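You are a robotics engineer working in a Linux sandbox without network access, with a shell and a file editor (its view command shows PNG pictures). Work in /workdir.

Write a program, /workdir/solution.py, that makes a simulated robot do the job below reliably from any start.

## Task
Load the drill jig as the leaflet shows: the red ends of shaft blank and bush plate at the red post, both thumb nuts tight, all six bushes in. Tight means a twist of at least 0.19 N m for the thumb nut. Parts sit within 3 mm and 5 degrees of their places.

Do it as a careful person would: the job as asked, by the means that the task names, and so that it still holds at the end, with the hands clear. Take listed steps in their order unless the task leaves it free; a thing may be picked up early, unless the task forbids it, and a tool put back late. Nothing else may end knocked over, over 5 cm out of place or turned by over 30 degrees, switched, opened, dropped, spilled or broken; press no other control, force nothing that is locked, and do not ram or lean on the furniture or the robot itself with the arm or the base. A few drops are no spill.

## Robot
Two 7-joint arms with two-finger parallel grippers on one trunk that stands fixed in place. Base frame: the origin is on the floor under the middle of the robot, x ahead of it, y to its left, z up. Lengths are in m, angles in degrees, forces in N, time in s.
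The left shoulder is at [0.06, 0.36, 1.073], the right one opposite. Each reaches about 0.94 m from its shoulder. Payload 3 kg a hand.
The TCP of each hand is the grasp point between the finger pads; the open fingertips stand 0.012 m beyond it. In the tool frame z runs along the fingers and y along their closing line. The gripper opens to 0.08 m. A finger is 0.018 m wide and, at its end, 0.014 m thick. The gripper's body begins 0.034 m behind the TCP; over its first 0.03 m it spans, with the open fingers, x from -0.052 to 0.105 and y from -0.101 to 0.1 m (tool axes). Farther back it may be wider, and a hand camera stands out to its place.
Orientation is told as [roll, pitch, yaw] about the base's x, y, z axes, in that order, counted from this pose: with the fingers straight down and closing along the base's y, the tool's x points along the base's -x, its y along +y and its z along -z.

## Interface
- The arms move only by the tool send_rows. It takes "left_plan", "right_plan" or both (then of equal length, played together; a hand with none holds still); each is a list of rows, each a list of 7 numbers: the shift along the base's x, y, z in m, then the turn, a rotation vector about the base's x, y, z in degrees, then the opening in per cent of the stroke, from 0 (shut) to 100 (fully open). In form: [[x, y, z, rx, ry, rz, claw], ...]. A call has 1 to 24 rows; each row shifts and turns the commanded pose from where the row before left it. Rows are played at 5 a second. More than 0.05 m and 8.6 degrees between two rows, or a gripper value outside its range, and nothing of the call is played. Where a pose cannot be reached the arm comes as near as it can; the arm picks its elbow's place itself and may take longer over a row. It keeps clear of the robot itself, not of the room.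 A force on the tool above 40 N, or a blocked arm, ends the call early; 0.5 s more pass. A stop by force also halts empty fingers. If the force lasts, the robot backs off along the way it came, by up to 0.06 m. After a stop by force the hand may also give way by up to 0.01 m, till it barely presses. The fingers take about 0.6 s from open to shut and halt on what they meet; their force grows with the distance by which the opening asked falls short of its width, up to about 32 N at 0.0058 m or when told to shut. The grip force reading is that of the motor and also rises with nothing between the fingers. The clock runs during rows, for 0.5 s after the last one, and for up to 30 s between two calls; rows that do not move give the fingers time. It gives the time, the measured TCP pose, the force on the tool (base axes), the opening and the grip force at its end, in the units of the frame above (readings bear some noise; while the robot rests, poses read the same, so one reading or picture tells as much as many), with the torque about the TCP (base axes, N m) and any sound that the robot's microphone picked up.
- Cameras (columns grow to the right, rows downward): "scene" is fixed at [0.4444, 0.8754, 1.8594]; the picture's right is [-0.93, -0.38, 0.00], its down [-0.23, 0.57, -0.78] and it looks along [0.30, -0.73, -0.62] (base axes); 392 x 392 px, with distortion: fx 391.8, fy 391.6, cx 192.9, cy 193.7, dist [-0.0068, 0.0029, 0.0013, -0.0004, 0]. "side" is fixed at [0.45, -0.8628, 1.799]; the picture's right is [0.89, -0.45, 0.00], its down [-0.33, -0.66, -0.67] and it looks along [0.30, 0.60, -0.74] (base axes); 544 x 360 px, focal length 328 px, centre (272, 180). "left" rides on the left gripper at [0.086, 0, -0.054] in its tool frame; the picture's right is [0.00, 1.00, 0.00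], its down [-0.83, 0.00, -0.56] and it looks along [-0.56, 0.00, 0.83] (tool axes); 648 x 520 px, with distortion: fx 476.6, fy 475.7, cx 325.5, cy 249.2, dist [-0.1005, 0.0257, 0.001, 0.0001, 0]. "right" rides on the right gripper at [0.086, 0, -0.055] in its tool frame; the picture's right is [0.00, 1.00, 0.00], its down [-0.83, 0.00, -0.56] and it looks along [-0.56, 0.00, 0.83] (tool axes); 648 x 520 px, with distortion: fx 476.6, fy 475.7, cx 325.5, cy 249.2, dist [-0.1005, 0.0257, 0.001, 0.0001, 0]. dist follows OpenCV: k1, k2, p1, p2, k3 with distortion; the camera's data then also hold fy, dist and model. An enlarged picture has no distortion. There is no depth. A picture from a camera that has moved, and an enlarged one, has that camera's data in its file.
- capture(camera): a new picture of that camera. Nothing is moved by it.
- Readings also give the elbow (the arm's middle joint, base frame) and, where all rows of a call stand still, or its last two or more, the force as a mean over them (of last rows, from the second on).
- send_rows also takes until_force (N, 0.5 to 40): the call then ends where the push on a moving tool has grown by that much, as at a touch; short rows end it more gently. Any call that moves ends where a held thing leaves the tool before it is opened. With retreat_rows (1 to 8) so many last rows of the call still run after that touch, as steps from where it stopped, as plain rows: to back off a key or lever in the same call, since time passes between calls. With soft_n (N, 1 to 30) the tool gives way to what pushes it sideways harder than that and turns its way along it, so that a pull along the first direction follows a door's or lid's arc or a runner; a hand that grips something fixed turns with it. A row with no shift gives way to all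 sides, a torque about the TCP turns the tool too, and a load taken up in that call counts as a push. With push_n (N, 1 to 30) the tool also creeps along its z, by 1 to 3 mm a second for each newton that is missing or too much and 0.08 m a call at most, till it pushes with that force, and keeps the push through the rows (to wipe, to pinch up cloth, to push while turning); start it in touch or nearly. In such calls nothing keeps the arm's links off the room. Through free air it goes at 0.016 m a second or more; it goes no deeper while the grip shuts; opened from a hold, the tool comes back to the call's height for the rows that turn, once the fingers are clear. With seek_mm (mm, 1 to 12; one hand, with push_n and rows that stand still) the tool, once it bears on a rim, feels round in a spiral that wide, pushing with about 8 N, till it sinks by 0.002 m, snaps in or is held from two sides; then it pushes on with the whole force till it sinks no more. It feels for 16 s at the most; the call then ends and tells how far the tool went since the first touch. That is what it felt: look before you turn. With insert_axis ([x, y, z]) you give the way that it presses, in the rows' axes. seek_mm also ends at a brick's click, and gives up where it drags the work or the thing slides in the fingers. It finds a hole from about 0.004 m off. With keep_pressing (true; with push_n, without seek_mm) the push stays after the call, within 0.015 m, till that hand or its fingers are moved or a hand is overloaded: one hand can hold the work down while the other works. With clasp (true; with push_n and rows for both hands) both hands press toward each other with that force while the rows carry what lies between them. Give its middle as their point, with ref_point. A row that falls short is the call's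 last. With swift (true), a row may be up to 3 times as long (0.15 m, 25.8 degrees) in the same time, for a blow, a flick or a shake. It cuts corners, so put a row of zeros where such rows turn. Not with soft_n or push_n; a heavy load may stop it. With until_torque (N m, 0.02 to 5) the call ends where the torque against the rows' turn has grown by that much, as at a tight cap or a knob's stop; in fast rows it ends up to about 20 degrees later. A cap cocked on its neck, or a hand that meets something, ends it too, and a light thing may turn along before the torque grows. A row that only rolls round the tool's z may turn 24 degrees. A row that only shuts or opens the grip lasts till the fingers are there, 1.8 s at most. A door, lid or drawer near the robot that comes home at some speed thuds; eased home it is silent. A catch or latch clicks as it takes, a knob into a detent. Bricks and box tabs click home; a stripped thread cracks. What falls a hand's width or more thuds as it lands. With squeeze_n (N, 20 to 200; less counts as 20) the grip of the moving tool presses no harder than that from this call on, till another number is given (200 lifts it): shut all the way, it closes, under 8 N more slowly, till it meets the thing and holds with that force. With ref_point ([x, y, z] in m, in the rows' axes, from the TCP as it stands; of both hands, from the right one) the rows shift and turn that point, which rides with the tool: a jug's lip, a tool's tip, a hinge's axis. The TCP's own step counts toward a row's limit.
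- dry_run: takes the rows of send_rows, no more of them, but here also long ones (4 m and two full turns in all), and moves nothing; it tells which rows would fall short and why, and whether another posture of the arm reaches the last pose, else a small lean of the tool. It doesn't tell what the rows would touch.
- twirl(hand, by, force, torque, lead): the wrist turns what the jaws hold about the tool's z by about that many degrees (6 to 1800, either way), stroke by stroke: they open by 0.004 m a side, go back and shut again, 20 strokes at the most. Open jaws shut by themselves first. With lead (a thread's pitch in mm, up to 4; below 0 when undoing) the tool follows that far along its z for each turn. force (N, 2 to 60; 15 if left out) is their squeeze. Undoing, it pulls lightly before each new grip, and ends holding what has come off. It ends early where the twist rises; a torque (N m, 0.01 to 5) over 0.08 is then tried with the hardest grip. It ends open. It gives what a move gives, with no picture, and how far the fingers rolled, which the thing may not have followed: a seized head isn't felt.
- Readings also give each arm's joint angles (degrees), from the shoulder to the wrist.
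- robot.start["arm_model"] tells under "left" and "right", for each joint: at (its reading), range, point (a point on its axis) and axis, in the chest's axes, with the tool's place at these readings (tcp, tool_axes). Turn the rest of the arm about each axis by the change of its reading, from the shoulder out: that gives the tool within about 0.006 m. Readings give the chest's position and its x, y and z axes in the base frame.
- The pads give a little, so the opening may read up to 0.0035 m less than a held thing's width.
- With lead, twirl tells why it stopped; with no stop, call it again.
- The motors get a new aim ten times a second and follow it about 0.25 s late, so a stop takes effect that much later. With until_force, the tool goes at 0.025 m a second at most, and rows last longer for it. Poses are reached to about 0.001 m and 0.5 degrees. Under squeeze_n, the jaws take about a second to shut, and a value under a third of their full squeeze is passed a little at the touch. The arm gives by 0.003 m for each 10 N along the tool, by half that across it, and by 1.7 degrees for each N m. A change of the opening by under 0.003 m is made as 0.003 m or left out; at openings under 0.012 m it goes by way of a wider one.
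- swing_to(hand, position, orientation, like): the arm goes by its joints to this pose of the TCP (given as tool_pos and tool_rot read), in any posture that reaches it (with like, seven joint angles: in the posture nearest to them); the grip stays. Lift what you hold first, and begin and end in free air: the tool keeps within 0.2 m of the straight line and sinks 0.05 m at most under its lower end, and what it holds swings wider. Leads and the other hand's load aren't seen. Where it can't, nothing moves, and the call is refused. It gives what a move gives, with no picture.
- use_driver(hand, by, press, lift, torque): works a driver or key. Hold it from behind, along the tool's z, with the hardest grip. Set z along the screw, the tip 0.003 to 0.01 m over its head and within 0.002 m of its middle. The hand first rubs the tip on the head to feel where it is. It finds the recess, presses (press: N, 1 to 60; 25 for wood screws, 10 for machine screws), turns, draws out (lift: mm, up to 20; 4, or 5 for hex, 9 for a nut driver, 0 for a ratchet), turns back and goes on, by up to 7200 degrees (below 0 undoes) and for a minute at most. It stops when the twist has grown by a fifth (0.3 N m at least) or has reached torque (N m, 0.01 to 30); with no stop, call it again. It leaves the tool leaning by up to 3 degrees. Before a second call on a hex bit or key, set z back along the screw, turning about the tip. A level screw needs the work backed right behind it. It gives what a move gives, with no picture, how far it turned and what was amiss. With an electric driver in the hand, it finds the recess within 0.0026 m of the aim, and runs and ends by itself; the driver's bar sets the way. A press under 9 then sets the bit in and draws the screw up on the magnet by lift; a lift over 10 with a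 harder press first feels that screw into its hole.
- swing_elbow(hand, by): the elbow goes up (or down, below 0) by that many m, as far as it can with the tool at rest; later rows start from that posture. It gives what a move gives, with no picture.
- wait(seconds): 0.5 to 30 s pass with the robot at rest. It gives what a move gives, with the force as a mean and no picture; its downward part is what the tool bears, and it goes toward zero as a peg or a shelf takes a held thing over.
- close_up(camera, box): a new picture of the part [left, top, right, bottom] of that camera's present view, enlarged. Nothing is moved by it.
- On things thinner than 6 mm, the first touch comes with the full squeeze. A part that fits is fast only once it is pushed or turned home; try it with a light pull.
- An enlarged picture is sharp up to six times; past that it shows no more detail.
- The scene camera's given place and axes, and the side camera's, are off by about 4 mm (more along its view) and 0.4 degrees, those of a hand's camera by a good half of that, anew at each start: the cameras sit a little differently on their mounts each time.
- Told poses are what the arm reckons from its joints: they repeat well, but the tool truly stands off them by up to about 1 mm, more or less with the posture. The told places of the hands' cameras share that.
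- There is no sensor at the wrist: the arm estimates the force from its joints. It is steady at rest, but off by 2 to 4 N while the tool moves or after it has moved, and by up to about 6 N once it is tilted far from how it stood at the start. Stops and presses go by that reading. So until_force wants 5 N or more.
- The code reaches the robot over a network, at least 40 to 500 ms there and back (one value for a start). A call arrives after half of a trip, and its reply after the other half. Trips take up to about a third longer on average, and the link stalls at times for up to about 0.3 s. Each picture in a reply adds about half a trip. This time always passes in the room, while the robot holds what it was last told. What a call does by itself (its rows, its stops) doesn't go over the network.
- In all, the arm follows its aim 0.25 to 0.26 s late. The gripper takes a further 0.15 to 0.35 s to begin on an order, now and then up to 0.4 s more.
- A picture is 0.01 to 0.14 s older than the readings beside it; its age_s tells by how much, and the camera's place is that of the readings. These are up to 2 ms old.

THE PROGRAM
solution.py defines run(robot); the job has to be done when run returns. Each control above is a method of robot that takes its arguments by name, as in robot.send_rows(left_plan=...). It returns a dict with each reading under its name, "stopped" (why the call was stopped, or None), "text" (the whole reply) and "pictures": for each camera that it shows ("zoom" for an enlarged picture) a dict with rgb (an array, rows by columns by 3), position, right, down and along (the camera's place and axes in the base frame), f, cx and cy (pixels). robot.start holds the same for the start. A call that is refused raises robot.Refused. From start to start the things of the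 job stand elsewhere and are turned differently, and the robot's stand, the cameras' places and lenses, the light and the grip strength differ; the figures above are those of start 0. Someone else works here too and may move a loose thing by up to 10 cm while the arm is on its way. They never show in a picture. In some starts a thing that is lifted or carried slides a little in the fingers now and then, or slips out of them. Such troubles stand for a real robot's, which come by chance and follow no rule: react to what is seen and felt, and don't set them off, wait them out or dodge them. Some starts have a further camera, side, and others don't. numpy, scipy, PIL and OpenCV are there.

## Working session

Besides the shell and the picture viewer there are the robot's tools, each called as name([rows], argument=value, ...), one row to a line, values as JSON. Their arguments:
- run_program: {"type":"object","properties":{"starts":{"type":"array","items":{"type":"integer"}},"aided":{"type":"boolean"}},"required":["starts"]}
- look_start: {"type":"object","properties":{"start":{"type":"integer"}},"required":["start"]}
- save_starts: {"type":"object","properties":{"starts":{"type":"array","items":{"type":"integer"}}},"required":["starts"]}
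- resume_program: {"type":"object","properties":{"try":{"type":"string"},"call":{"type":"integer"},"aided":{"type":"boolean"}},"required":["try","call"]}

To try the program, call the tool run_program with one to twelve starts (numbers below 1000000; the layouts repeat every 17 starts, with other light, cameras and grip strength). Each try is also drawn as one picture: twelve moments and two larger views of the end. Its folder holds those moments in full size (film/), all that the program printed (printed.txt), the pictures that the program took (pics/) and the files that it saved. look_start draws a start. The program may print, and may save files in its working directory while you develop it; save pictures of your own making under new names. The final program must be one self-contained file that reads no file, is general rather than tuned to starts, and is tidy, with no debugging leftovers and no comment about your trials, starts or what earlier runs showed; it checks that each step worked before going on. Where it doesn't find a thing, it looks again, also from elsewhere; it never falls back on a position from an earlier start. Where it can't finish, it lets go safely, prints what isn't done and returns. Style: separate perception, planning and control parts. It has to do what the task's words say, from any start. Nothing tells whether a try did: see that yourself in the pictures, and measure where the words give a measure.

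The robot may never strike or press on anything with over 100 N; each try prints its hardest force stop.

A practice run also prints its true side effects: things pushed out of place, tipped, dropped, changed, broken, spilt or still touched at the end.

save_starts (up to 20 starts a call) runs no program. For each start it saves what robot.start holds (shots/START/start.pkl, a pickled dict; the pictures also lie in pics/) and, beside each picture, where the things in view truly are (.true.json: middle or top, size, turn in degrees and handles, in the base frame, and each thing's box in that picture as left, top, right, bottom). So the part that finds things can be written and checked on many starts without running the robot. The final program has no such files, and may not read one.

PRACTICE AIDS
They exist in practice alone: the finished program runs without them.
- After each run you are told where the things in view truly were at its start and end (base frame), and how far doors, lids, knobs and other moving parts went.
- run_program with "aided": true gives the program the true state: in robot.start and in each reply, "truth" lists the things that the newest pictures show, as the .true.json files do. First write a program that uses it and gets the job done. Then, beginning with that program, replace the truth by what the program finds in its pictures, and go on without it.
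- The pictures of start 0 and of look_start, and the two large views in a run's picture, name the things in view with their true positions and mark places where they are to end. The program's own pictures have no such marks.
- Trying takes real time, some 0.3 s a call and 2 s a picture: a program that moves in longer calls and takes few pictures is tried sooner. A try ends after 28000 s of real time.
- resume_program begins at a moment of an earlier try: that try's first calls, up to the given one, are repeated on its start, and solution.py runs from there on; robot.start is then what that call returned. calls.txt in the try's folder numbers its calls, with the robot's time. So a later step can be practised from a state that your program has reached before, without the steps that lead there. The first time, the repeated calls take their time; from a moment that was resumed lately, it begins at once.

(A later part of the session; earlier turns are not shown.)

run_program(starts=[48,44,37,45], aided=true)

```text
start 48: the program ran to its end; ended at 2418 s after 901 calls; force stops 0; side effects: none; picture: runs/026_start48/film.png
truly, at the start (base frame, m): vee block middle [0.54, -0.519, 0.815], turned -83.0 degrees; vee block middle [0.683, -0.546, 0.815], turned 143.0 degrees; shaft blank middle [0.474, -0.28, 0.819], turned 90.0 degrees; bush plate middle [0.538, -0.28, 0.806], turned -88.0 degrees; drill bush middle [0.577, 0.018, 0.81], turned 141.0 degrees; drill bush middle [0.532, -0.115, 0.808], turned -177.0 degrees; drill bush middle [0.452, -0.001, 0.81], turned 65.0 degrees; drill bush middle [0.622, -0.105, 0.808], turned 179.0 degrees; drill bush middle [0.661, -0.017, 0.81], turned 109.0 degrees; drill bush middle [0.658,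 0.029, 0.81], turned 35.0 degrees; thumb nut middle [0.472, -0.068, 0.807], turned 42.0 degrees; thumb nut middle [0.476, -0.448, 0.807], turned -67.0 degrees; green plug middle [0.463, 0.071, 0.806], turned -180.0 degrees; red plug middle [0.494, 0.076, 0.806], turned 0.0 degrees; blue plug middle [0.521, 0.071, 0.806], turned -180.0 degrees; yellow plug middle [0.55, 0.076, 0.806], turned -180.0 degrees
truly, at the end (base frame, m): vee block middle [0.622, -0.334, 0.825], turned -90.0 degrees; vee block middle [0.622, -0.218, 0.825], turned -90.0 degrees; shaft blank middle [0.622, -0.279, 0.838], turned -90.0 degrees; bush plate middle [0.622, -0.28, 0.849], turned -90.0 degrees; drill bush middle [0.622, -0.231, 0.855], turned 141.0 degrees; drill bush middle [0.622, -0.205, 0.855], turned 116.0 degrees; drill bush middle [0.622, -0.312, 0.855], turned -19.0 degrees; drill bush middle [0.622, -0.259, 0.855], turned 57.0 degrees; drill bush middle [0.622, -0.286, 0.855], turned -171.0 degrees; drill bush middle [0.622, -0.352, 0.855], turned 123.0 degrees; thumb nut middle [0.622, -0.146, 0.862], turned 111.0 degrees; thumb nut middle [0.622, -0.414, 0.862], turned -95.0 degrees; idle roller middle [0.772, -0.46, 0.85], turned to 0.0 degrees (shut 0.0, open 360.0); power key of the roller stand middle [0.742, -0.46, 0.821], slid to -0.0 (shut 0.0, open 0.002); driven roller middle [0.798, -0.46, 0.85], turned to 0.0 degrees (shut 0.0, open 360.0); reject crate middle [0.82, -0.14, 0.837], turned -90.0 degrees
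truly, parts that move: idle roller turns from 0 (shut) to 360 (open) degrees: 0 at the start, 0 to 0 on the way, 0 at the end; power key of the roller stand slides from 0 (shut) to 2 (open) mm: -0 at the start, -0 to -0 on the way, -0 at the end; driven roller turns from 0 (shut) to 360 (open) degrees: 0 at the start, 0 to 0 on the way, 0 at the end; right bench drawer slides from 0 (shut) to 340 (open) mm: 0 at the start, 0 to 0 on the way, 0 at the end
[141] Setback: the vee block is no longer there.
[201] Setback: the vee block was thrown.
[319] Setback: the thumb nut has shifted.
[340] Setback: the thumb nut was thrown.
[408] Setback: the thumb nut was thrown.
[450] Setback: the thumb nut slipped out of the fingers.
[664] Setback: the drill bush was thrown.
[760] Setback: the drill bush was thrown.
[901] The jig is loaded.

start 44: the program ran to its end; ended at 2532 s after 767 calls; force stops 0; side effects: jig nut on the floor; picture: runs/026_start44/film.png
truly, at the start (base frame, m): vee block middle [0.481, -0.473, 0.815], turned -8.0 degrees; vee block middle [0.637, -0.429, 0.815], turned -3.0 degrees; shaft blank middle [0.424, -0.23, 0.819], turned 90.0 degrees; bush plate middle [0.487, -0.227, 0.806], turned -91.0 degrees; drill bush middle [0.436, 0.049, 0.81], turned 108.0 degrees; drill bush middle [0.482, 0.068, 0.81], turned -106.0 degrees; drill bush middle [0.547, 0.089, 0.81], turned -8.0 degrees; drill bush middle [0.605, 0.015, 0.81], turned -177.0 degrees; drill bush middle [0.641, -0.175, 0.81], turned 10.0 degrees; drill bush middle [0.606, 0.063, 0.81], turned -110.0 degrees; thumb nut middle [0.423, -0.041, 0.807], turned -33.0 degrees; thumb nut middle [0.451, -0.41, 0.807], turned -7.0 degrees; idle roller middle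 [0.722, -0.41, 0.85], turned to 0.0 degrees (shut 0.0, open 360.0); power key of the roller stand middle [0.692, -0.41, 0.821], slid to -0.0 (shut 0.0, open 0.002); yellow plug middle [0.5, 0.126, 0.806], turned -180.0 degrees; driven roller middle [0.748, -0.41, 0.85], turned to 0.0 degrees (shut 0.0, open 360.0)
truly, at the end (base frame, m): vee block middle [0.572, -0.168, 0.825], turned -90.0 degrees; vee block middle [0.572, -0.284, 0.825], turned 90.0 degrees; shaft blank middle [0.572, -0.23, 0.838], turned -90.0 degrees; bush plate middle [0.572, -0.23, 0.849], turned -90.0 degrees; drill bush middle [0.436, 0.049, 0.81], turned 108.0 degrees; drill bush middle [0.482, 0.068, 0.81], turned -106.0 degrees; drill bush middle [0.547, 0.089, 0.81], turned -8.0 degrees; drill bush middle [0.605, 0.015, 0.81], turned -177.0 degrees; drill bush middle [0.606, 0.063, 0.81], turned -110.0 degrees; thumb nut middle [0.326, -0.132, 0.007], turned 75.0 degrees; thumb nut middle [0.572, -0.364, 0.862], turned -42.0 degrees; yellow plug middle [0.5, 0.126, 0.806], turned -180.0 degrees; blue plug middle [0.471, 0.121, 0.806], turned -180.0 degrees; red plug middle [0.444, 0.126, 0.806], turned 0.0 degrees; green plug middle [0.413, 0.121, 0.806], turned -180.0 degrees; dial arm middle [0.738, 0.566, 0.925], turned to -0.0 degrees (shut 0.0, open 100.0)
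truly, parts that move: idle roller turns from 0 (shut) to 360 (open) degrees: 0 at the start, 0 to 0 on the way, 0 at the end; power key of the roller stand slides from 0 (shut) to 2 (open) mm: -0 at the start, -0 to -0 on the way, -0 at the end; driven roller turns from 0 (shut) to 360 (open) degrees: 0 at the start, 0 to 0 on the way, 0 at the end; right bench drawer slides from 0 (shut) to 340 (open) mm: 0 at the start, 0 to 0 on the way, 0 at the end; dial arm turns from 0 (shut) to 100 (open) degrees: -0 at the start, -0 to -0 on the way, -0 at the end
[112] Setback: the vee block was thrown.
[260] Setback: the thumb nut was thrown.
[314] Setback: the thumb nut was thrown.
[766] Stopped: no thumb nut is to be seen.
[767] Not done: 1 x thumb nut not in place; 6 x drill bush not in place.

start 37: the program ran to its end; ended at 3974 s after 1166 calls; force stops 0; side effects: jig nut on the floor; picture: runs/026_start37/film.png
truly, at the start (base frame, m): vee block middle [0.733, -0.268, 0.815], turned -25.0 degrees; vee block middle [0.586, -0.53, 0.815], turned 135.0 degrees; shaft blank middle [0.524, -0.28, 0.819], turned 90.0 degrees; bush plate middle [0.577, -0.278, 0.806], turned -88.0 degrees; drill bush middle [0.584, -0.04, 0.815], turned -90.0 degrees; drill bush middle [0.584, -0.076, 0.815], turned -90.0 degrees; drill bush middle [0.744, 0.006, 0.81], turned -125.0 degrees; drill bush middle [0.695, -0.034, 0.808], turned -93.0 degrees; drill bush middle [0.702, -0.106, 0.808], turned -8.0 degrees; drill bush middle [0.634, 0.03, 0.81], turned 32.0 degrees; thumb nut middle [0.51, 0.007, 0.807], turned 45.0 degrees; thumb nut middle [0.497, -0.482, 0.807], turned -141.0 degrees; red plug middle [0.544, 0.076, 0.806], turned 0.0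 degrees; green plug middle [0.513, 0.071, 0.806], turned 180.0 degrees; blue plug middle [0.571, 0.071, 0.806], turned 180.0 degrees; yellow plug middle [0.6, 0.076, 0.806], turned 180.0 degrees
truly, at the end (base frame, m): vee block middle [0.672, -0.334, 0.825], turned -90.0 degrees; shaft blank middle [0.672, -0.28, 0.838], turned -90.0 degrees; bush plate middle [0.672, -0.28, 0.849], turned -90.0 degrees; drill bush middle [0.584, -0.04, 0.815], turned -90.0 degrees; drill bush middle [0.584, -0.076, 0.815], turned -90.0 degrees; drill bush middle [0.744, 0.006, 0.81], turned -125.0 degrees; drill bush middle [0.662, -0.497, 0.807], turned 145.0 degrees; drill bush middle [0.532, -0.583, 0.808], turned -150.0 degrees; drill bush middle [0.634, 0.03, 0.81], turned 32.0 degrees; thumb nut middle [0.672, -0.414, 0.862], turned -132.0 degrees; thumb nut middle [1.23, -0.626, 0.013], turned 93.0 degrees; grease remover jug middle [0.15, -0.898, 1.094], turned 180.0 degrees; power key of the roller stand middle [0.792, -0.46, 0.821], slid to -0.0 (shut 0.0, open 0.002); idle roller middle [0.821, -0.46, 0.85], turned to 0.0 degrees (shut 0.0, open 360.0)
truly, parts that move: idle roller turns from 0 (shut) to 360 (open) degrees: 0 at the start, 0 to 0 on the way, 0 at the end; power key of the roller stand slides from 0 (shut) to 2 (open) mm: -0 at the start, -0 to -0 on the way, -0 at the end; driven roller turns from 0 (shut) to 360 (open) degrees: 0 at the start, 0 to 0 on the way, 0 at the end; digital scale tare button slides from 0 (shut) to 2 (open) mm: -0 at the start, -0 to -0 on the way, -0 at the end; right bench drawer slides from 0 (shut) to 340 (open) mm: 0 at the start, 0 to 0 on the way, 0 at the end
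[171] Setback: the vee block was thrown.
[314] Setback: the thumb nut is no longer there.
[416] Setback: the thumb nut was thrown.
[685] Setback: the thumb nut was thrown.
[1165] Stopped: no thumb nut is to be seen.
[1166] Not done: 1 x thumb nut not in place; 6 x drill bush not in place.

start 45: the program ran to its end; ended at 10977 s after 2802 calls; force stops 0; side effects: none; picture: runs/026_start45/film.png
truly, at the start (base frame, m): vee block middle [0.522, -0.506, 0.815], turned 17.0 degrees; vee block middle [0.708, -0.437, 0.815], turned 48.0 degrees; shaft blank middle [0.524, -0.23, 0.819], turned 90.0 degrees; bush plate middle [0.587, -0.216, 0.806], turned -84.0 degrees; drill bush middle [0.722, 0.024, 0.81], turned -25.0 degrees; drill bush middle [0.744, 0.095, 0.81], turned -123.0 degrees; drill bush middle [0.62, -0.026, 0.815], turned -90.0 degrees; drill bush middle [0.65, 0.076, 0.81], turned 135.0 degrees; drill bush middle [0.661, -0.059, 0.81], turned 25.0 degrees; thumb nut middle [0.515, 0.03, 0.807], turned 19.0 degrees; thumb nut middle [0.643, -0.493, 0.807], turned 36.0 degrees; yellow plug middle [0.6, 0.126, 0.806], turned -180.0 degrees; blue plug middle [0.571, 0.121, 0.806], turned -180.0 degrees; red plug middle [0.544, 0.126, 0.806], turned 0.0 degrees; green plug middle [0.513, 0.121, 0.806], turned -180.0 degrees; idle roller middle [0.822, -0.41, 0.85], turned to 0.0 degrees (shut 0.0, open 360.0)
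truly, at the end (base frame, m): vee block middle [0.672, -0.168, 0.825], turned -90.0 degrees; vee block middle [0.672, -0.284, 0.825], turned 90.0 degrees; shaft blank middle [0.672, -0.229, 0.838], turned -90.0 degrees; bush plate middle [0.672, -0.23, 0.849], turned -90.0 degrees; drill bush middle [0.672, -0.209, 0.855], turned 73.0 degrees; drill bush middle [0.672, -0.303, 0.855], turned 29.0 degrees; drill bush middle [0.672, -0.155, 0.855], turned -90.0 degrees; drill bush middle [0.672, -0.264, 0.855], turned 85.0 degrees; drill bush middle [0.676, -0.066, 0.808], turned 90.0 degrees; thumb nut middle [0.672, -0.364, 0.862], turned -12.0 degrees; thumb nut middle [0.672, -0.096, 0.862], turned -85.0 degrees; idle roller middle [0.822, -0.41, 0.85], turned to 0.0 degrees (shut 0.0, open 360.0); driven roller middle [0.848, -0.41, 0.85], turned to 0.0 degrees (shut 0.0, open 360.0); power key of the roller stand middle [0.792, -0.41, 0.821], slid to -0.0 (shut 0.0, open 0.002)
truly, parts that move: idle roller turns from 0 (shut) to 360 (open) degrees: 0 at the start, 0 to 0 on the way, 0 at the end; power key of the roller stand slides from 0 (shut) to 2 (open) mm: -0 at the start, -0 to -0 on the way, -0 at the end; driven roller turns from 0 (shut) to 360 (open) degrees: 0 at the start, 0 to 0 on the way, 0 at the end; digital scale tare button slides from 0 (shut) to 2 (open) mm: -0 at the start, -0 to -0 on the way, -0 at the end; right bench drawer slides from 0 (shut) to 340 (open) mm: 0 at the start, 0 to 0 on the way, 0 at the end; dial arm turns from 0 (shut) to 100 (open) degrees: -0 at the start, -0 to -0 on the way, -0 at the end
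[113] Setback: the vee block was thrown.
[236] Setback: the thumb nut was thrown.
[330] Setback: the thumb nut was thrown.
[526] Setback: the drill bush was thrown.
[638] Setback: the drill bush was thrown.
[684] Setback: the hand has no room at the drill bush.
[759] Setback: the hand has no room at the drill bush.
[801] Setback: the hand has no room at the drill bush.
[1532] Setback: the hand has no room at the drill bush.
[1689] Setback: the hand has no room at the drill bush.
[1840] Setback: the hand has no room at the drill bush.
[1992] Setback: the hand has no room at the drill bush.
[2162] Setback: the hand has no room at the drill bush.
[2327] Setback: the hand has no room at the drill bush.
[2469] Setback: the hand has no room at the drill bush.
[2627] Setback: the hand has no room at the drill bush.
[2801] Stopped: too many attempts at the drill bush have failed.
[2802] Not done: 1 x drill bush not in place.
```

```bash
cd /workdir; ls; wc -l src/*.py; ls runs 2>/dev/null | tail -5; ls -d */ | tail -30
```

```text
build.py
dev
pics
runs
shots
solution.py
src
src_v19
src_v20
src_v21
src_v24
start0
  111 src/00_head.py
  246 src/10_shapes.py
  231 src/20_view.py
  257 src/30_survey.py
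  223 src/40_bench.py
  427 src/50_plan.py
  133 src/60_arm.py
  237 src/70_hand.py
  228 src/80_job.py
 2093 total
025_start51
026_start37
026_start44
026_start45
026_start48
dev/
pics/
runs/
shots/
src/
src_v19/
src_v20/
src_v21/
src_v24/
start0/
```

```bash
cd /workdir; cat src/80_job.py
```

```text
# ======================================================================================
# The job
# ======================================================================================

PARKED_LEFT = Pose([0.38, 0.45, 1.2], hand_rot(0))
OVERVIEWS = ((0.58, -0.27), (0.62, -0.08), (0.62, -0.46), (0.74, -0.27), (0.46, -0.2))
# Views of the bench round the jig: the place looked at, from the jig's middle; yaw, tilt and distance.
SURVEY = ((-0.04, -0.22, 0, 22, 0.32), (-0.04, -0.10, 90, 5, 0.26), (-0.02, -0.20, 180, 10, 0.30),
          (-0.05, 0.0, 180, 34, 0.30), (0.0, 0.10, 180, 10, 0.28), (0.0, 0.24, 180, 12, 0.28),
          (-0.04, 0.07, 90, 10, 0.24), (-0.04, 0.06, 0, 0, 0.26), (-0.03, 0.26, 0, 0, 0.30),
          (-0.04, 0.31, -65, 20, 0.30), (0.0, 0.30, -90, 12, 0.26), (-0.04, 0.20, -65, 34, 0.30),
          (-0.04, -0.08, -85, 5, 0.24))
SPARE_ATTEMPTS = 12


class Job:
    def __init__(self, robot):
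        self.robot, self.hand = robot, Hand(robot)
        self.open_seats = {step.kind: list(step.seats) for step in STEPS}
        self.looks_round, self.lost_at, self.failures, self.faults = 0, {}, [], []

    @property
    def bench(self):
        return self.hand.bench

    # ---- finding the things

    def find_jig(self):
        grid = Grid((0.3, -0.7), (1.0, 0.2), 3 * MM)
        for x, y in OVERVIEWS:
            self.hand.go_to_see(np.array([x, y, BENCH_HEIGHT]), 0, 22, 0.52)
            found = match_pattern(JIG, [self.hand.look()], grid, BENCH_HEIGHT, 1)
            if found and found[0][1] > 0.82:
                return found[0][0]
        raise Setback("the jig is not to be seen")

    def survey_views(self, jig_place):
        """Views all round the jig; each further survey looks from somewhere else."""
        *shift, more_yaw = np.sin(np.array([2.4, 1.3, 4.0]) * self.looks_round) * [0.025, 0.025, 20]
        self.looks_round += 1
        self.hand.arm.opening, views = STROKE, []
        for dx, dy, yaw, tilt, distance in SURVEY:
            if self.hand.go_to_see(jig_place + [*np.add(shift, (dx, dy)), 10 * MM], yaw + more_yaw, tilt, distance):
                views.append(self.hand.look())
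        return views

    def survey(self):
        """Map the bench, and find each part that isn't known yet."""
        if self.bench is None:
            rough = self.find_jig()
            views = self.survey_views(rough.pos)
            self.hand.bench = locate_jig(views, rough)
            if self.bench is None:
                raise Setback("the jig can't be measured")
        else:
            views = self.survey_views(self.bench.jig.pose.pos)
        self.bench.remap(views)
        for kind in self.open_seats:
            if self.missing(kind):
                self.look_for(kind, views)
        self.bench.surveys += 1

    def troubles(self, thing):
        """How many attempts of this step have failed where the thing is."""
        return sum(norm(thing.middle - pose.pos) < 25 * MM for pose in self.failures)

    def missing(self, kind):
        """Whether too few things of this kind are known. One that keeps failing may be something else."""
        return sum(self.troubles(thing) < 3 for thing in self.bench.loose(kind)) < len(self.open_seats[kind])

    def look_for(self, kind, views):
        """Examine the likely places in turn; if a thing of this kind was lost, those nearest to it first."""
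        candidates = self.bench.candidates(kind, views)
        if kind in self.lost_at:
            candidates = sorted(candidates, key=lambda candidate: norm((candidate.mark - self.lost_at[kind])[:2]))
        for candidate in candidates:
            self.examine(candidate, views)
            if not self.missing(kind):
                return

    def examine(self, candidate, wide_views=()):
        """Note the thing, if it lies about there. A small one needs close views, a long one those of a survey."""
        kind, bench = candidate.kind, self.bench
        if all(norm((thing.middle - candidate.middle)[:2]) > 10 * MM for thing in bench.loose(kind)):
            thing = self.look_closely(candidate) if kind in SMALL_KINDS else bench.recognise(candidate, wide_views)
            if thing:
                bench.add(thing)

    def look_closely(self, thing):
        """The small thing that lies about there, or None. If it was at the rim of the views, look at it anew."""
        for _ in range(2):
            views, aim = self.hand.views_of(thing.kind, thing.pose), thing.middle
            thing = self.bench.recognise(thing, views)
            if thing is None or norm((thing.middle - aim)[:2]) < 12 * MM:
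                break
        return thing

    def next_thing(self, kind):
        """The loose thing of this kind to go on with: one that lies on its side first, a troublesome one last."""
        def rank(thing):
            place = -thing.middle[2] if kind is BUSH else self.bench.distance_to_jig(thing)
            return self.troubles(thing), thing.upright, place

        for _ in range(2):
            if not self.bench.loose(kind):
                self.survey()
        if not self.bench.loose(kind):
            raise Setback(f"no {kind.name} is to be seen")
        return min(self.bench.loose(kind), key=rank)

    # ---- the steps

    def sits_in(self, thing, seat):
        """Whether the thing is seen in its seat, from where the hand stands or else from nearby."""
        hand = self.hand
        return (is_seated(thing, [hand.look_round(thing.kind, seat)], seat, self.bench)
                or is_seated(thing, hand.views_of(thing.kind, seat), seat, self.bench))

    def seat_one(self, step, thing, transfer):
        hand = self.hand
        seat = hand.insert(step)
        tight = step.kind is NUT and hand.screw_down(seat)
        if hand.load:
            hand.let_go()
        hand.rise()
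        if not self.sits_in(thing, seat):
            if not tight:
                raise Setback(f"the {step.kind.name} doesn't sit in its place")
            self.faults.append("a thumb nut is tight but doesn't seem to be down")
        elif step.kind is NUT and not tight:
            self.faults.append("a thumb nut is not tight")
        self.note_seated(thing, transfer.seat)

    def note_seated(self, thing, seat):
        thing.pose, thing.seated = self.bench.jig.pose @ seat, True
        self.open_seats[thing.kind].remove(seat)

    def carry_out(self, step, thing, transfer):
        self.hand.take(thing, transfer)
        if transfer.seat is None:
            self.hand.set_down(transfer.target)
            self.look_again(thing)
        else:
            self.seat_one(step, thing, transfer)
        self.hand.arm.raise_elbow()

    def attempt(self, step, thing, transfer):
        """Carry out a transfer. After a setback, get the hand free and empty, look again, and give False."""
        hand = self.hand
        try:
            self.carry_out(step, thing, transfer)
            return True
        except Setback as setback:
            print(f"Setback: {setback}.")
        try:
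            hand.rise(25 * MM)
            if hand.load:
                hand.set_down(hand.planner(thing).place_for(hand.load))
        except Setback as setback:
            print(f"Setback: {setback}.")
        if hand.load:
            raise Setback(f"the {step.kind.name} can't be put down")
        hand.arm.raise_elbow()
        self.look_again(thing)
        return False

    def look_again(self, thing):
        """Forget where a thing is, and look for it where it was last, then all round."""
        self.bench.things = [other for other in self.bench.things if other is not thing]
        self.lost_at[thing.kind] = thing.mark
        self.examine(self.bench.fallen(thing))
        if self.missing(thing.kind):
            self.survey()

    def clear_tight_places(self, step):
        """Move aside, while the jig is still low, those of a later step's things that it would hem in."""
        for _ in range(3):
            moves = ((thing, self.hand.planner(thing).early_move(step)) for thing in self.bench.loose(step.kind))
            if all(self.attempt(step, thing, move) for thing, move in moves if move):
                return

    def do_step(self, step):
        """Fill the step's seats."""
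        seats, self.failures = self.open_seats[step.kind], []
        for _ in range(2 * len(seats) + SPARE_ATTEMPTS):
            thing = self.next_thing(step.kind)
            seat = self.bench.seat_of(thing, seats)
            transfer = None if seat else self.hand.planner(thing).next_move(step, seats, self.failures)
            if seat:
                self.note_seated(thing, seat)
            elif transfer is None:
                print(f"Setback: the hand has no room at the {step.kind.name}.")
                self.failures.append(Pose(thing.middle))
                self.bench.things.remove(thing)
                self.survey()
            elif not self.attempt(step, thing, transfer):
                self.failures.append(transfer.pick)
            if not seats:
                return
        raise Setback(f"too many attempts at the {step.kind.name} have failed")

    def clear_off(self):
        hand = self.hand
        if hand.load:
            hand.arm.feel_down(hand.arm.pose.shifted(-0.2 * Z), 6.0)
            hand.let_go()
        hand.arm.rise_clear()

    def run(self):
        try:
            Arm(self.robot, "left").move(PARKED_LEFT)
            self.survey()
            if any(map(self.missing, self.open_seats)):
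                self.survey()
            for step in STEPS:
                if step.kind in (NUT, BUSH):
                    self.clear_tight_places(step)
            for step in STEPS:
                self.do_step(step)
        except (Setback, self.robot.Refused) as trouble:
            print(f"Stopped: {trouble}.")
        self.clear_off()
        self.faults += [f"{len(seats)} x {kind.name} not in place" for kind, seats in self.open_seats.items() if seats]
        print("Not done: " + "; ".join(self.faults) + "." if self.faults else "The jig is loaded.")


def run(robot):
    Job(robot).run()
```

```bash
cd /workdir; cat src/50_plan.py
```

```text
# ======================================================================================
# Planning: grips, clearance and reach
# ======================================================================================

STROKE, FINGER_REACH = 80 * MM, 12 * MM
ROOMS_TO_PICK, ROOM_TO_LET_GO = ((4 * MM, 0.0), (2 * MM, 2.5)), 2.2 * MM
# Coming closer to something than a margin, and lower over it than the headroom, costs that much.
MARGINS, MARGIN_COSTS = np.array([12, 8, 4, 2, 0]) * MM, np.array([0.5, 1.5, 4.0, 14.0, math.inf])
FINGER_HEADROOM, BODY_HEADROOM = 0.9 * MM, np.array([8, 6, 4, 2.5, 1.5]) * MM
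TRAVEL_HEADROOM, ROUGH_STRIDE = 12 * MM, 23
DETOUR_COST, EASY_COST, WORST_COST = 4.0, 17.0, 85.0


def hand_body():
    """Points on the palm, the camera and the wrist, in the tool's axes."""
    palm = blocks(((-20, -101, -95), (20, 101, -34.5)), step=6 * MM)
    palm[:, 0] *= np.interp(palm[:, 2], (-90 * MM, -34.5 * MM), (1.6, 1.0))
    lens = block((-13 * MM, -13 * MM, -25 * MM), (13 * MM, 13 * MM, 0), 5 * MM) @ turn(Y, -34).T
    rest = blocks(((-53, -16, -80), (-29, 16, -45)), ((25, -13, -90), (80, 13, -63)), step=6 * MM)
    return np.vstack([palm, lens + [84 * MM, 0, -56 * MM], rest, drum(45 * MM, -0.2, -0.105, 12 * MM)])


HAND_BODY = hand_body()
FINGERS = np.vstack([block(*box, 3.5 * MM) for box in finger_boxes(2 * MM)])
FINGER_SHIFTS = np.sign(FINGERS) * Y / 2


def finger_skin(gap, stride=1):
    """Points on the fingers at an opening, or at each of an array of openings."""
    return FINGERS[::stride] + np.multiply.outer(gap - 2 * MM, FINGER_SHIFTS[::stride])


@dataclass(eq=False)
class Grip:
    """A way to hold a thing: the tool's pose in the thing's axes, and the width between the pads.

    With sweep, the tool stands that far off the thing's middle, and the fingers draw it in.
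    A grip that isn't firm may let the thing swivel, and serves only to carry it to a free spot.
    """
    tool: Pose
    width: float
    cost: float
    sweep: float = 0.0
    firm: bool = True

    @property
    def least_gap(self):
        """With the fingers closer than this, the thing isn't held this way."""
        return self.width - 3.5 * MM if self.firm else 5 * MM

    def gap(self, room):
        return self.width + 2 * (self.sweep + room)

    def gaps(self, room):
        """The openings that the fingers go through as they close."""
        return np.linspace(self.gap(room), self.width, 2 if np.max(self.sweep) > 3 * MM else 1)


def round_grips(radius, z0, z1):
    """Grips across a round wall that reaches from z0 to z1."""
    wall = np.linspace(z0, z1, 20)[:, None] * Z
    tilts = np.array([6, 12, 21, 30, 38, 45, 52, 60, 69, 90, 135, 142, 150])
    for tilt, back, aside in product([0, *tilts, *-tilts, 180], np.arange(2, 13, 1.5), (0, 3, -3, 6, -6, 8.5, -8.5)):
        rot = hand_rot(0, tilt)
        tool = Pose(wall.mean(axis=0) - rot @ [aside * MM, 0, back * MM], rot)
        x, _, z = tool.local(wall).T / MM
        held = ((np.abs(x) < 8.6) & (z < 11.6)).mean() * (z1 - z0) / MM
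        if held > 4.2:
            cost = 0.25 * max(8 - held, 0) ** 2 + min(abs(tilt) / 15, 3) + abs(aside) / 4 + 0.1 * abs(back - 6.5)
            yield Grip(tool, 2 * radius, cost)


def vee_grips():
    for yaw, half, cost in ((0, VEE_HALF[1], 0), (90, VEE_HALF[0], 2)):
        for tilt, back, aside in product(range(-180, 180, 5), (8, 11, 14, 17), (0, 5, -5)):
            rot = hand_rot(yaw, tilt)
            tool = Pose(VEE.middle - rot @ [aside * MM, 0, back * MM], rot)
            shallow = 0.05 * (back - 10) ** 2
            yield Grip(tool, 2 * half, cost + shallow + abs(aside) / 4 + min(abs(tilt) / 3, 12))


def bar_grips(heights_mm, width):
    for yaw, along, (index, height) in product((0, 180), range(-48, 49, 8), enumerate(heights_mm)):
        yield Grip(Pose([along * MM, 0, height * MM], hand_rot(yaw)), width, (along / 14) ** 2 + index ** 2)


def pinches(thing, rot, draws, count=80):
    """A stack of grips on a small thing, with the tool turned like this; the tools are in the base frame."""
    points = thing.pose(thing.kind.skin) @ rot
    low, high = points[:, 1].min(), points[:, 1].max()
    patches = points[points[:, 1] < low + 0.15 * MM], points[points[:, 1] > high - 0.15 * MM]
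    ends = [patch.mean(axis=0) for patch in patches]
    aside, back, sweep = draws.uniform(-1, 1, (3, count))
    sweep *= abs(sweep) * (5 if thing.upright else 10) * MM
    tcps = (ends[0] + ends[1]) / 2 + np.stack([8 * MM * aside, sweep, 6 * MM * back - 8 * MM], axis=1)
    on_pads = [np.minimum(9 * MM - abs(patch[:, :1] - tcps[:, 0]), 12 * MM - (patch[:, 2:] - tcps[:, 2]))
               for patch in patches]
    inside = np.minimum(*(on_pad.max(axis=0) for on_pad in on_pads)) / MM
    cost = 4 + angle_between(ends[1] - ends[0], Y) / 8 + angle_between(rot[:, 2], -Z) / 15 + abs(sweep) / (3 * MM)
    cost += np.where(inside > 1.5, 0.4 * np.maximum(4 - inside, 0) ** 2, math.inf) + 12 * (thing.kind is VEE)
    return Grip(Pose(tcps @ rot.T, [rot] * count), np.full(count, high - low), cost, abs(sweep), firm=False)


def by_cost(grips):
    return sorted(grips, key=lambda grip: grip.cost)


GRIPS = {
    VEE: by_cost(vee_grips()),
    SHAFT: by_cost(bar_grips((4, 6.5, 8.5), 2 * SHAFT_RADIUS)),
    PLATE: by_cost(bar_grips((14.5, 17, 20), 2 * PLATE_HALF[1])),
    NUT: by_cost(round_grips(NUT_RADIUS, HUB_HEIGHT + 0.7 * MM, NUT_HEIGHT - 0.7 * MM)),
    BUSH: by_cost(round_grips(HEAD_RADIUS, SHANK_LENGTH + 0.7 * MM, BUSH_HEIGHT - 0.7 * MM)),
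}
TURNING_GRIPS = [grip for grip in GRIPS[NUT] if grip.tool.rot[2, 2] < -0.999 and abs(grip.tool.pos[0]) < 1 * MM]


@dataclass(eq=False)
class Step:
    """A step of the leaflet.

    seats are in the jig's axes, in the order to fill them. A thing first meets the jig at entry
    over its seat, is pushed in with push newtons, and may be let go any of shorts over its seat.
    """
    kind: Kind
    seats: list
    grips: list
    entry: float
    push: float
    shorts: tuple = (0.0,)


STEPS = [
    Step(VEE, [Pose([x, 0, POCKET_FLOOR]) for x in POCKET_X], GRIPS[VEE], DECK_TOP - POCKET_FLOOR, 10),
    Step(SHAFT, [Pose([0, 0, SHAFT_LEVEL])], GRIPS[SHAFT], GROOVE - 2 * MM, 7),
    Step(PLATE, [Pose([0, 0, SHOULDER_TOP])], GRIPS[PLATE], STUD_TOP - SHOULDER_TOP, 15),
    Step(NUT, [Pose([x, 0, PLATE_TOP]) for x in (POST_X, -POST_X)], TURNING_GRIPS, STUD_TOP - PLATE_TOP, 8,
         (THREAD_LENGTH,)),
    Step(BUSH, [Pose([x, 0, PLATE_TOP - SHANK_LENGTH]) for x in BUSH_HOLE_X], GRIPS[BUSH], SHANK_LENGTH, 10,
         (0.0, 2 * MM, 4 * MM)),
]


class Reach:
    """Which tool poses suit the arm."""

    WRIST_BACK, WRIST_ASIDE, WRIST_RADIUS = 0.207, 0.088, 0.07

    def __init__(self, shoulder):
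        self.shoulder = shoulder

    def wrist(self, tool):
        """Where the forearm ends."""
        along = tool.axis(2)
        behind = tool.pos - self.WRIST_BACK * along
        inward = self.shoulder - behind
        return behind + self.WRIST_ASIDE * unit(inward - (inward * along).sum(axis=-1, keepdims=True) * along)

    def middle_yaw(self, tool):
        """The yaw at which the last joint is in the middle of its range."""
        return heading(tool.pos - self.shoulder) + 45

    def angles(self, tool):
        """The tool's yaw, tilt and roll; of the yaws a full turn apart, the one that the last joint can give."""
        angles, middle = hand_angles(tool.rot), self.middle_yaw(tool)
        angles[0] = middle + wrap(angles[0] - middle)
        return angles

    def stretch(self, tool):
        return np.linalg.norm(self.wrist(tool) - self.shoulder, axis=-1)

    def between(self, start, goal, shares):
        """Poses on the way from start to goal; it is straight unless that leads out of reach."""
        first, last = self.angles(start), self.angles(goal)
        most = max(0.68, self.stretch(start), self.stretch(goal))
        poses = [Pose(start.pos + share * (goal.pos - start.pos), hand_rot(*(first + share * (last - first))))
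                 for share in shares]
        return [pose.shifted(max(self.stretch(pose) - most, 0) * unit(self.shoulder - self.wrist(pose)) * [1, 1, 0])
                for pose in poses]

    def cost(self, tool):
        stretch = self.stretch(tool)
        twist = abs(wrap(heading(tool.axis(1)) - 90 - self.middle_yaw(tool)))
        cost = np.maximum(stretch - 0.66, 0) / (10 * MM) + np.maximum(twist - 135, 0) / 10
        return np.where((0.2 < stretch) & (stretch < 0.703) & (twist < 158), cost, math.inf)

    def poses_to_see(self, camera, point, yaw, tilt, distance):
        """The tool poses in reach that show point, those nearest to this yaw, tilt and distance first."""
        ways = product(range(-180, 180, 15), (0, 12, -12, 24), (0, 0.04))
        poses = [(camera.tool_to_see(point, hand_rot(yaw + more_yaw, tilt + more_tilt), distance + farther),
                  abs(more_yaw) / 60 + abs(more_tilt) / 4 + farther / 0.02) for more_yaw, more_tilt, farther in ways]
        costs = [cost + self.cost(pose) for pose, cost in poses]
        return [poses[index][0] for index in np.argsort(costs, kind="stable") if costs[index] < math.inf]


@dataclass(eq=False)
class Transfer:
    """A thing's way from source to target; both poses are spun to suit the grip.

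    seat is the step's seat that target stands for, or None for a place on the bench.
    """
    grip: Grip
    source: Pose
    target: Pose
    seat: Pose
    room: float
    short: float
    cost: float

    @property
    def pick(self):
        return self.source @ self.grip.tool

    @property
    def way_up(self):
        """The direction that the fingers come from: above, or along the faces of a thing that leans."""
        closing = self.pick.axis(1) * self.grip.firm
        return unit(Z - closing[2] * closing)


def cost_of(transfer):
    return transfer.cost if transfer else WORST_COST


class Planner:
    """Plans for one thing among the others as they now stand."""

    def __init__(self, bench, reach, thing=None):
        self.bench, self.reach, self.thing = bench, reach, thing
        heights = bench.heights(without=thing)
        self.tops = np.stack([bench.z + grown(heights, margin) for margin in MARGINS], axis=-1)
        self.spins = np.array([turn(Z, spin) for spin in (thing.kind.spins if thing else (0,))])
        self.known_holds = {}

    def headroom(self, points):
        """For each margin, how far the lowest of these points is over what lies under it."""
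        return (points[..., 2:] - self.tops[self.bench.grid.cells_of(points)]).min(axis=-2)

    def wrist_is_clear(self, tools):
        return self.headroom(self.reach.wrist(tools)[..., None, :])[..., 0] > self.reach.WRIST_RADIUS

    def costs_of(self, tools, gaps, stride=1):
        """How awkward each of a stack of tool poses is; infinite if it is out of reach or touches something.

        A stride over one tries only some of the hand's points, and so gives a lower bound.
        """
        lean = np.degrees(np.arccos(np.clip(-tools.rot[:, 2, 2], -1, 1)))
        costs = self.reach.cost(tools) + np.maximum(lean - 35, 0) / 10 + 5 * abs(tools.rot[:, 2, 1])
        fingers = np.concatenate([finger_skin(gap, stride) for gap in gaps], axis=-2)
        for skin, least in ((fingers, FINGER_HEADROOM), (HAND_BODY[::stride], BODY_HEADROOM)):
            costs += np.where(self.headroom(tools.each(skin)) < least, MARGIN_COSTS, 0).sum(axis=1)
        camera_looks_down = tools.rot[:, 2, 0] > -0.64
        return np.where(self.wrist_is_clear(tools) & camera_looks_down, costs, math.inf)

    def holds(self, pose, grip, room, lift=0.0, spun=True):
        """The best spins of a pose at which the hand has room for this grip: cost, spun pose and tool pose."""
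        key = pose, grip, room, lift
        if key not in self.known_holds:
            self.known_holds[key] = list(self.find_holds(pose, grip, room, lift, spun))
        return self.known_holds[key]

    def find_holds(self, pose, grip, room, lift, spun):
        rots = pose.rot @ (self.spins if spun else self.spins[:1])
        ups = rots[:, 2] @ grip.tool.rot
        most_roll = 0.08 if grip.firm and len(self.spins) > 2 else 0.62
        rots = rots[(abs(ups[:, 1]) < most_roll) & (ups[:, 2] < -0.55)]
        if len(rots):
            tools = Pose(pose.pos + rots @ grip.tool.pos + lift * Z, rots @ grip.tool.rot)
            bounds = self.costs_of(tools, grip.gaps(room), ROUGH_STRIDE)
            best = [index for index in np.argsort(bounds)[:8] if bounds[index] < math.inf]
            for index, cost in zip(best, self.costs_of(tools[best], grip.gaps(room)) if best else ()):
                if cost < math.inf:
                    yield cost, Pose(pose.pos, rots[index]), tools[index]

    def transfer(self, source, goals, grips, below, avoid=()):
        """The cheapest way from source to one of the goals that costs less than below, or None.

        A goal is a cost, a pose, how far over it the thing is let go, and the seat that it is.
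        avoid lists tool poses that have failed before.
        """
        best, least = None, min((goal[0] for goal in goals), default=math.inf)
        for grip in grips:
            picks = [(grip.cost + more + cost + 10 * sum(are_alike(tool, other) for other in avoid), pose, tool, room)
                     for room, more in ROOMS_TO_PICK if grip.cost + more + least < below
                     for cost, pose, tool in self.holds(source, grip, room, spun=grip.firm)]
            picks = sorted(picks, key=lambda pick: pick[0])[:12]
            for goal_cost, pose, short, seat in goals:
                if not picks or picks[0][0] + goal_cost >= below:
                    continue
                for pick, place in product(picks, self.holds(pose, grip, ROOM_TO_LET_GO, short)):
                    twist = abs(wrap(heading(pick[2].axis(1)) - heading(place[2].axis(1))))
                    cost = pick[0] + place[0] + goal_cost + twist / 360
                    if cost < below:
                        below, best = cost, Transfer(grip, pick[1], place[1], seat, pick[3], short, cost)
        return best

    def best_pinch(self, angles, draws):
        """The roomiest pinch with the tool at this yaw, tilt and roll: its cost, a lower bound of that, and itself."""
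        stack = pinches(self.thing, hand_rot(*angles), draws)
        gaps = stack.gaps(ROOMS_TO_PICK[-1][0])
        bounds = stack.cost + self.costs_of(stack.tool, gaps, ROUGH_STRIDE)
        few = np.argsort(bounds)[:4 if bounds.min() < WORST_COST else 1]
        costs = stack.cost[few] + self.costs_of(stack.tool[few], gaps[:, few])
        index = few[costs.argmin()]
        tool = self.thing.pose.inverse() @ stack.tool[index]
        return costs.min(), bounds.min(), Grip(tool, stack.width[index], stack.cost[index], stack.sweep[index], False)

    @cached_property
    def roomy_pinches(self):
        """Pinches that have room, found by drawing many at random and then more round the best."""
        draws, found = np.random.default_rng(self.bench.surveys), []
        shares = draws.uniform(-1, 1, (2000, 3))
        tries = shares * abs(shares) ** [0, 0.5, 1] * [180, 42, 28]
        for scatter in (6, 3, 0):
            found += [(*self.best_pinch(angles, draws), angles) for angles in tries]
            found.sort(key=lambda pinch: pinch[:2])
            tries = [angles + draws.normal(0, scatter, 3) for *_, angles in found[:40] for _ in range(15)]
        return by_cost(grip for cost, _, grip, _ in found[:300] if cost < WORST_COST)

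    def free_spots(self, count=2):
        """Places on the bench, in easy reach, that have the most room round them."""
        bench, spots = self.bench, []
        room = ndimage.distance_transform_edt((self.tops[..., -1] < bench.z + 3 * MM) & bench.area) * CELL
        away = np.linalg.norm(bench.grid.places - self.thing.middle[:2], axis=2)
        stretch = np.linalg.norm(bench.grid.places - self.reach.shoulder[:2], axis=2)
        merit = np.minimum(room, 0.06) - 0.04 * away - 0.15 * np.maximum(stretch - 0.58, 0)
        while len(spots) < count:
            place = bench.grid.places[np.unravel_index(merit.argmax(), merit.shape)]
            merit[np.linalg.norm(bench.grid.places - place, axis=2) < 0.06] = -1
            spots.append(np.array([*place, bench.z]))
        return spots

    def stopovers(self, step, goals, rests):
        """Goals on the bench from which the thing can go on to the goals, or can be turned further upright.

        A thing on its side is easiest to raise if its top points toward the robot.
        """
        found = []
        for spot, rest in product(self.free_spots(), rests):
            for pose in resting_poses(step.kind, rest, spot):
                onward = pose.rot[2, 2] > -0.1 and self.transfer(pose, goals, step.grips, EASY_COST)
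                gain = pose.rot[2, 2] - self.thing.pose.rot[2, 2]
                if onward:
                    found.append((onward.cost, pose, 0.0, None))
                elif gain > -0.1 and not self.thing.upright:
                    away = pose.axis(2)[:2] @ unit((spot - self.reach.shoulder)[:2])
                    found.append((EASY_COST * (1 if gain > 0.3 else 2) + 4 * (1 + away), pose, 0.0, None))
        return sorted(found, key=lambda goal: goal[0])

    def goals_at(self, step, seats):
        return [(0.3 * rank + (short - step.shorts[0]) / MM, self.bench.jig.pose @ seat, short, seat)
                for rank, seat in enumerate(seats) for short in step.shorts]

    def way_in(self, step, seats, avoid=()):
        """The thing's way straight to one of the seats, or None."""
        return self.transfer(self.thing.pose, self.goals_at(step, seats), step.grips, WORST_COST, avoid)

    def way_out(self, step, seats, below=WORST_COST, avoid=()):
        """A small thing's way to a better place to start from, or None."""
        kind, source, best = step.kind, self.thing.pose, None
        goals = self.goals_at(step, seats)[:6]
        rests = sorted(kind.ways_to_let_go, key=lambda rest: abs(rest[0][2, 2] - source.rot[2, 2]))
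        tries = [(rests[:1], False), (rests[:1], True)]
        if not self.thing.upright:
            tries.append((rests[1:], False))
        for ways, with_pinches in tries:
            grips = self.roomy_pinches if with_pinches else GRIPS[kind]
            best = self.transfer(source, self.stopovers(step, goals, ways), grips, below, avoid) or best
            below = best.cost if best else below
            if below < EASY_COST - DETOUR_COST:
                break
        return best

    def next_move(self, step, seats, avoid=()):
        """The thing's way to one of the seats or, where that is too awkward, by way of a free spot."""
        direct = self.way_in(step, seats, avoid)
        if step.kind not in SMALL_KINDS or cost_of(direct) < EASY_COST:
            return direct
        return self.way_out(step, seats, cost_of(direct) - DETOUR_COST * bool(direct), avoid) or direct

    def early_move(self, step):
        """A way out that the thing should take now, as the loaded jig would hem it in; or None."""
        done, later = STEPS[:STEPS.index(step)], copy.copy(self.bench)
        later.things = [thing for thing in later.things if all(thing.kind is not other.kind for other in done)]
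        later.things += [Thing(other.kind, later.jig.pose @ seat) for other in done for seat in other.seats]
        cost = cost_of(Planner(later, self.reach, self.thing).next_move(step, step.seats))
        return self.way_out(step, step.seats, cost - DETOUR_COST) if cost > EASY_COST else None

    def touches(self, tool, gap):
        skin = np.vstack([finger_skin(gap), HAND_BODY])
        return self.reach.cost(tool) == math.inf or self.headroom(tool(skin))[-1] < -2 * MM

    def place_for(self, load):
        """Where to put down a load that can't go in: on a free spot, or else where it came from."""
        source, kind = load.transfer.source, self.thing.kind
        places = []
        if kind in SMALL_KINDS:
            lowest = source(kind.skin)[:, 2].min()
            for spot, yaw in product(self.free_spots(), range(0, 360, 30)):
                pose = Pose(spot + (source.pos[2] - lowest) * Z, turn(Z, yaw) @ source.rot)
                tool = (pose @ load.hold.inverse()).shifted(2 * MM * Z)
                places.append((self.costs_of(tool[None], [load.transfer.grip.gap(ROOM_TO_LET_GO)])[0], pose))
        return min(places + [(WORST_COST, source)], key=lambda place: place[0])[1]

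    def safe_height(self, tools, skin):
        """The least height of the tool at which a skin clears everything at all of these poses."""
        return max(tool.pos[2] - self.headroom(tool(skin))[0] for tool in tools) + TRAVEL_HEADROOM

    def is_in_free_air(self, tool, skin):
        return tool.pos[2] >= self.safe_height([tool], skin) and self.wrist_is_clear(tool)


def between_pads(hold, grip, kind):
    """A thing's pose in the tool's axes once the pads have centred it and turned it to lie flat on them."""
    if not grip.firm:
        return hold.shifted(-hold(kind.middle) * Y)
    touch = grip.tool(8 * MM * Z)
    rot = shortest_turn(hold.rot @ grip.tool.axis(1), Y) @ hold.rot
    return Pose(hold(touch) * [1, 0, 1] - rot @ touch, rot)


def are_alike(a, b):
    return norm(a.pos - b.pos) < 8 * MM and angle_apart(a, b) < 25
```

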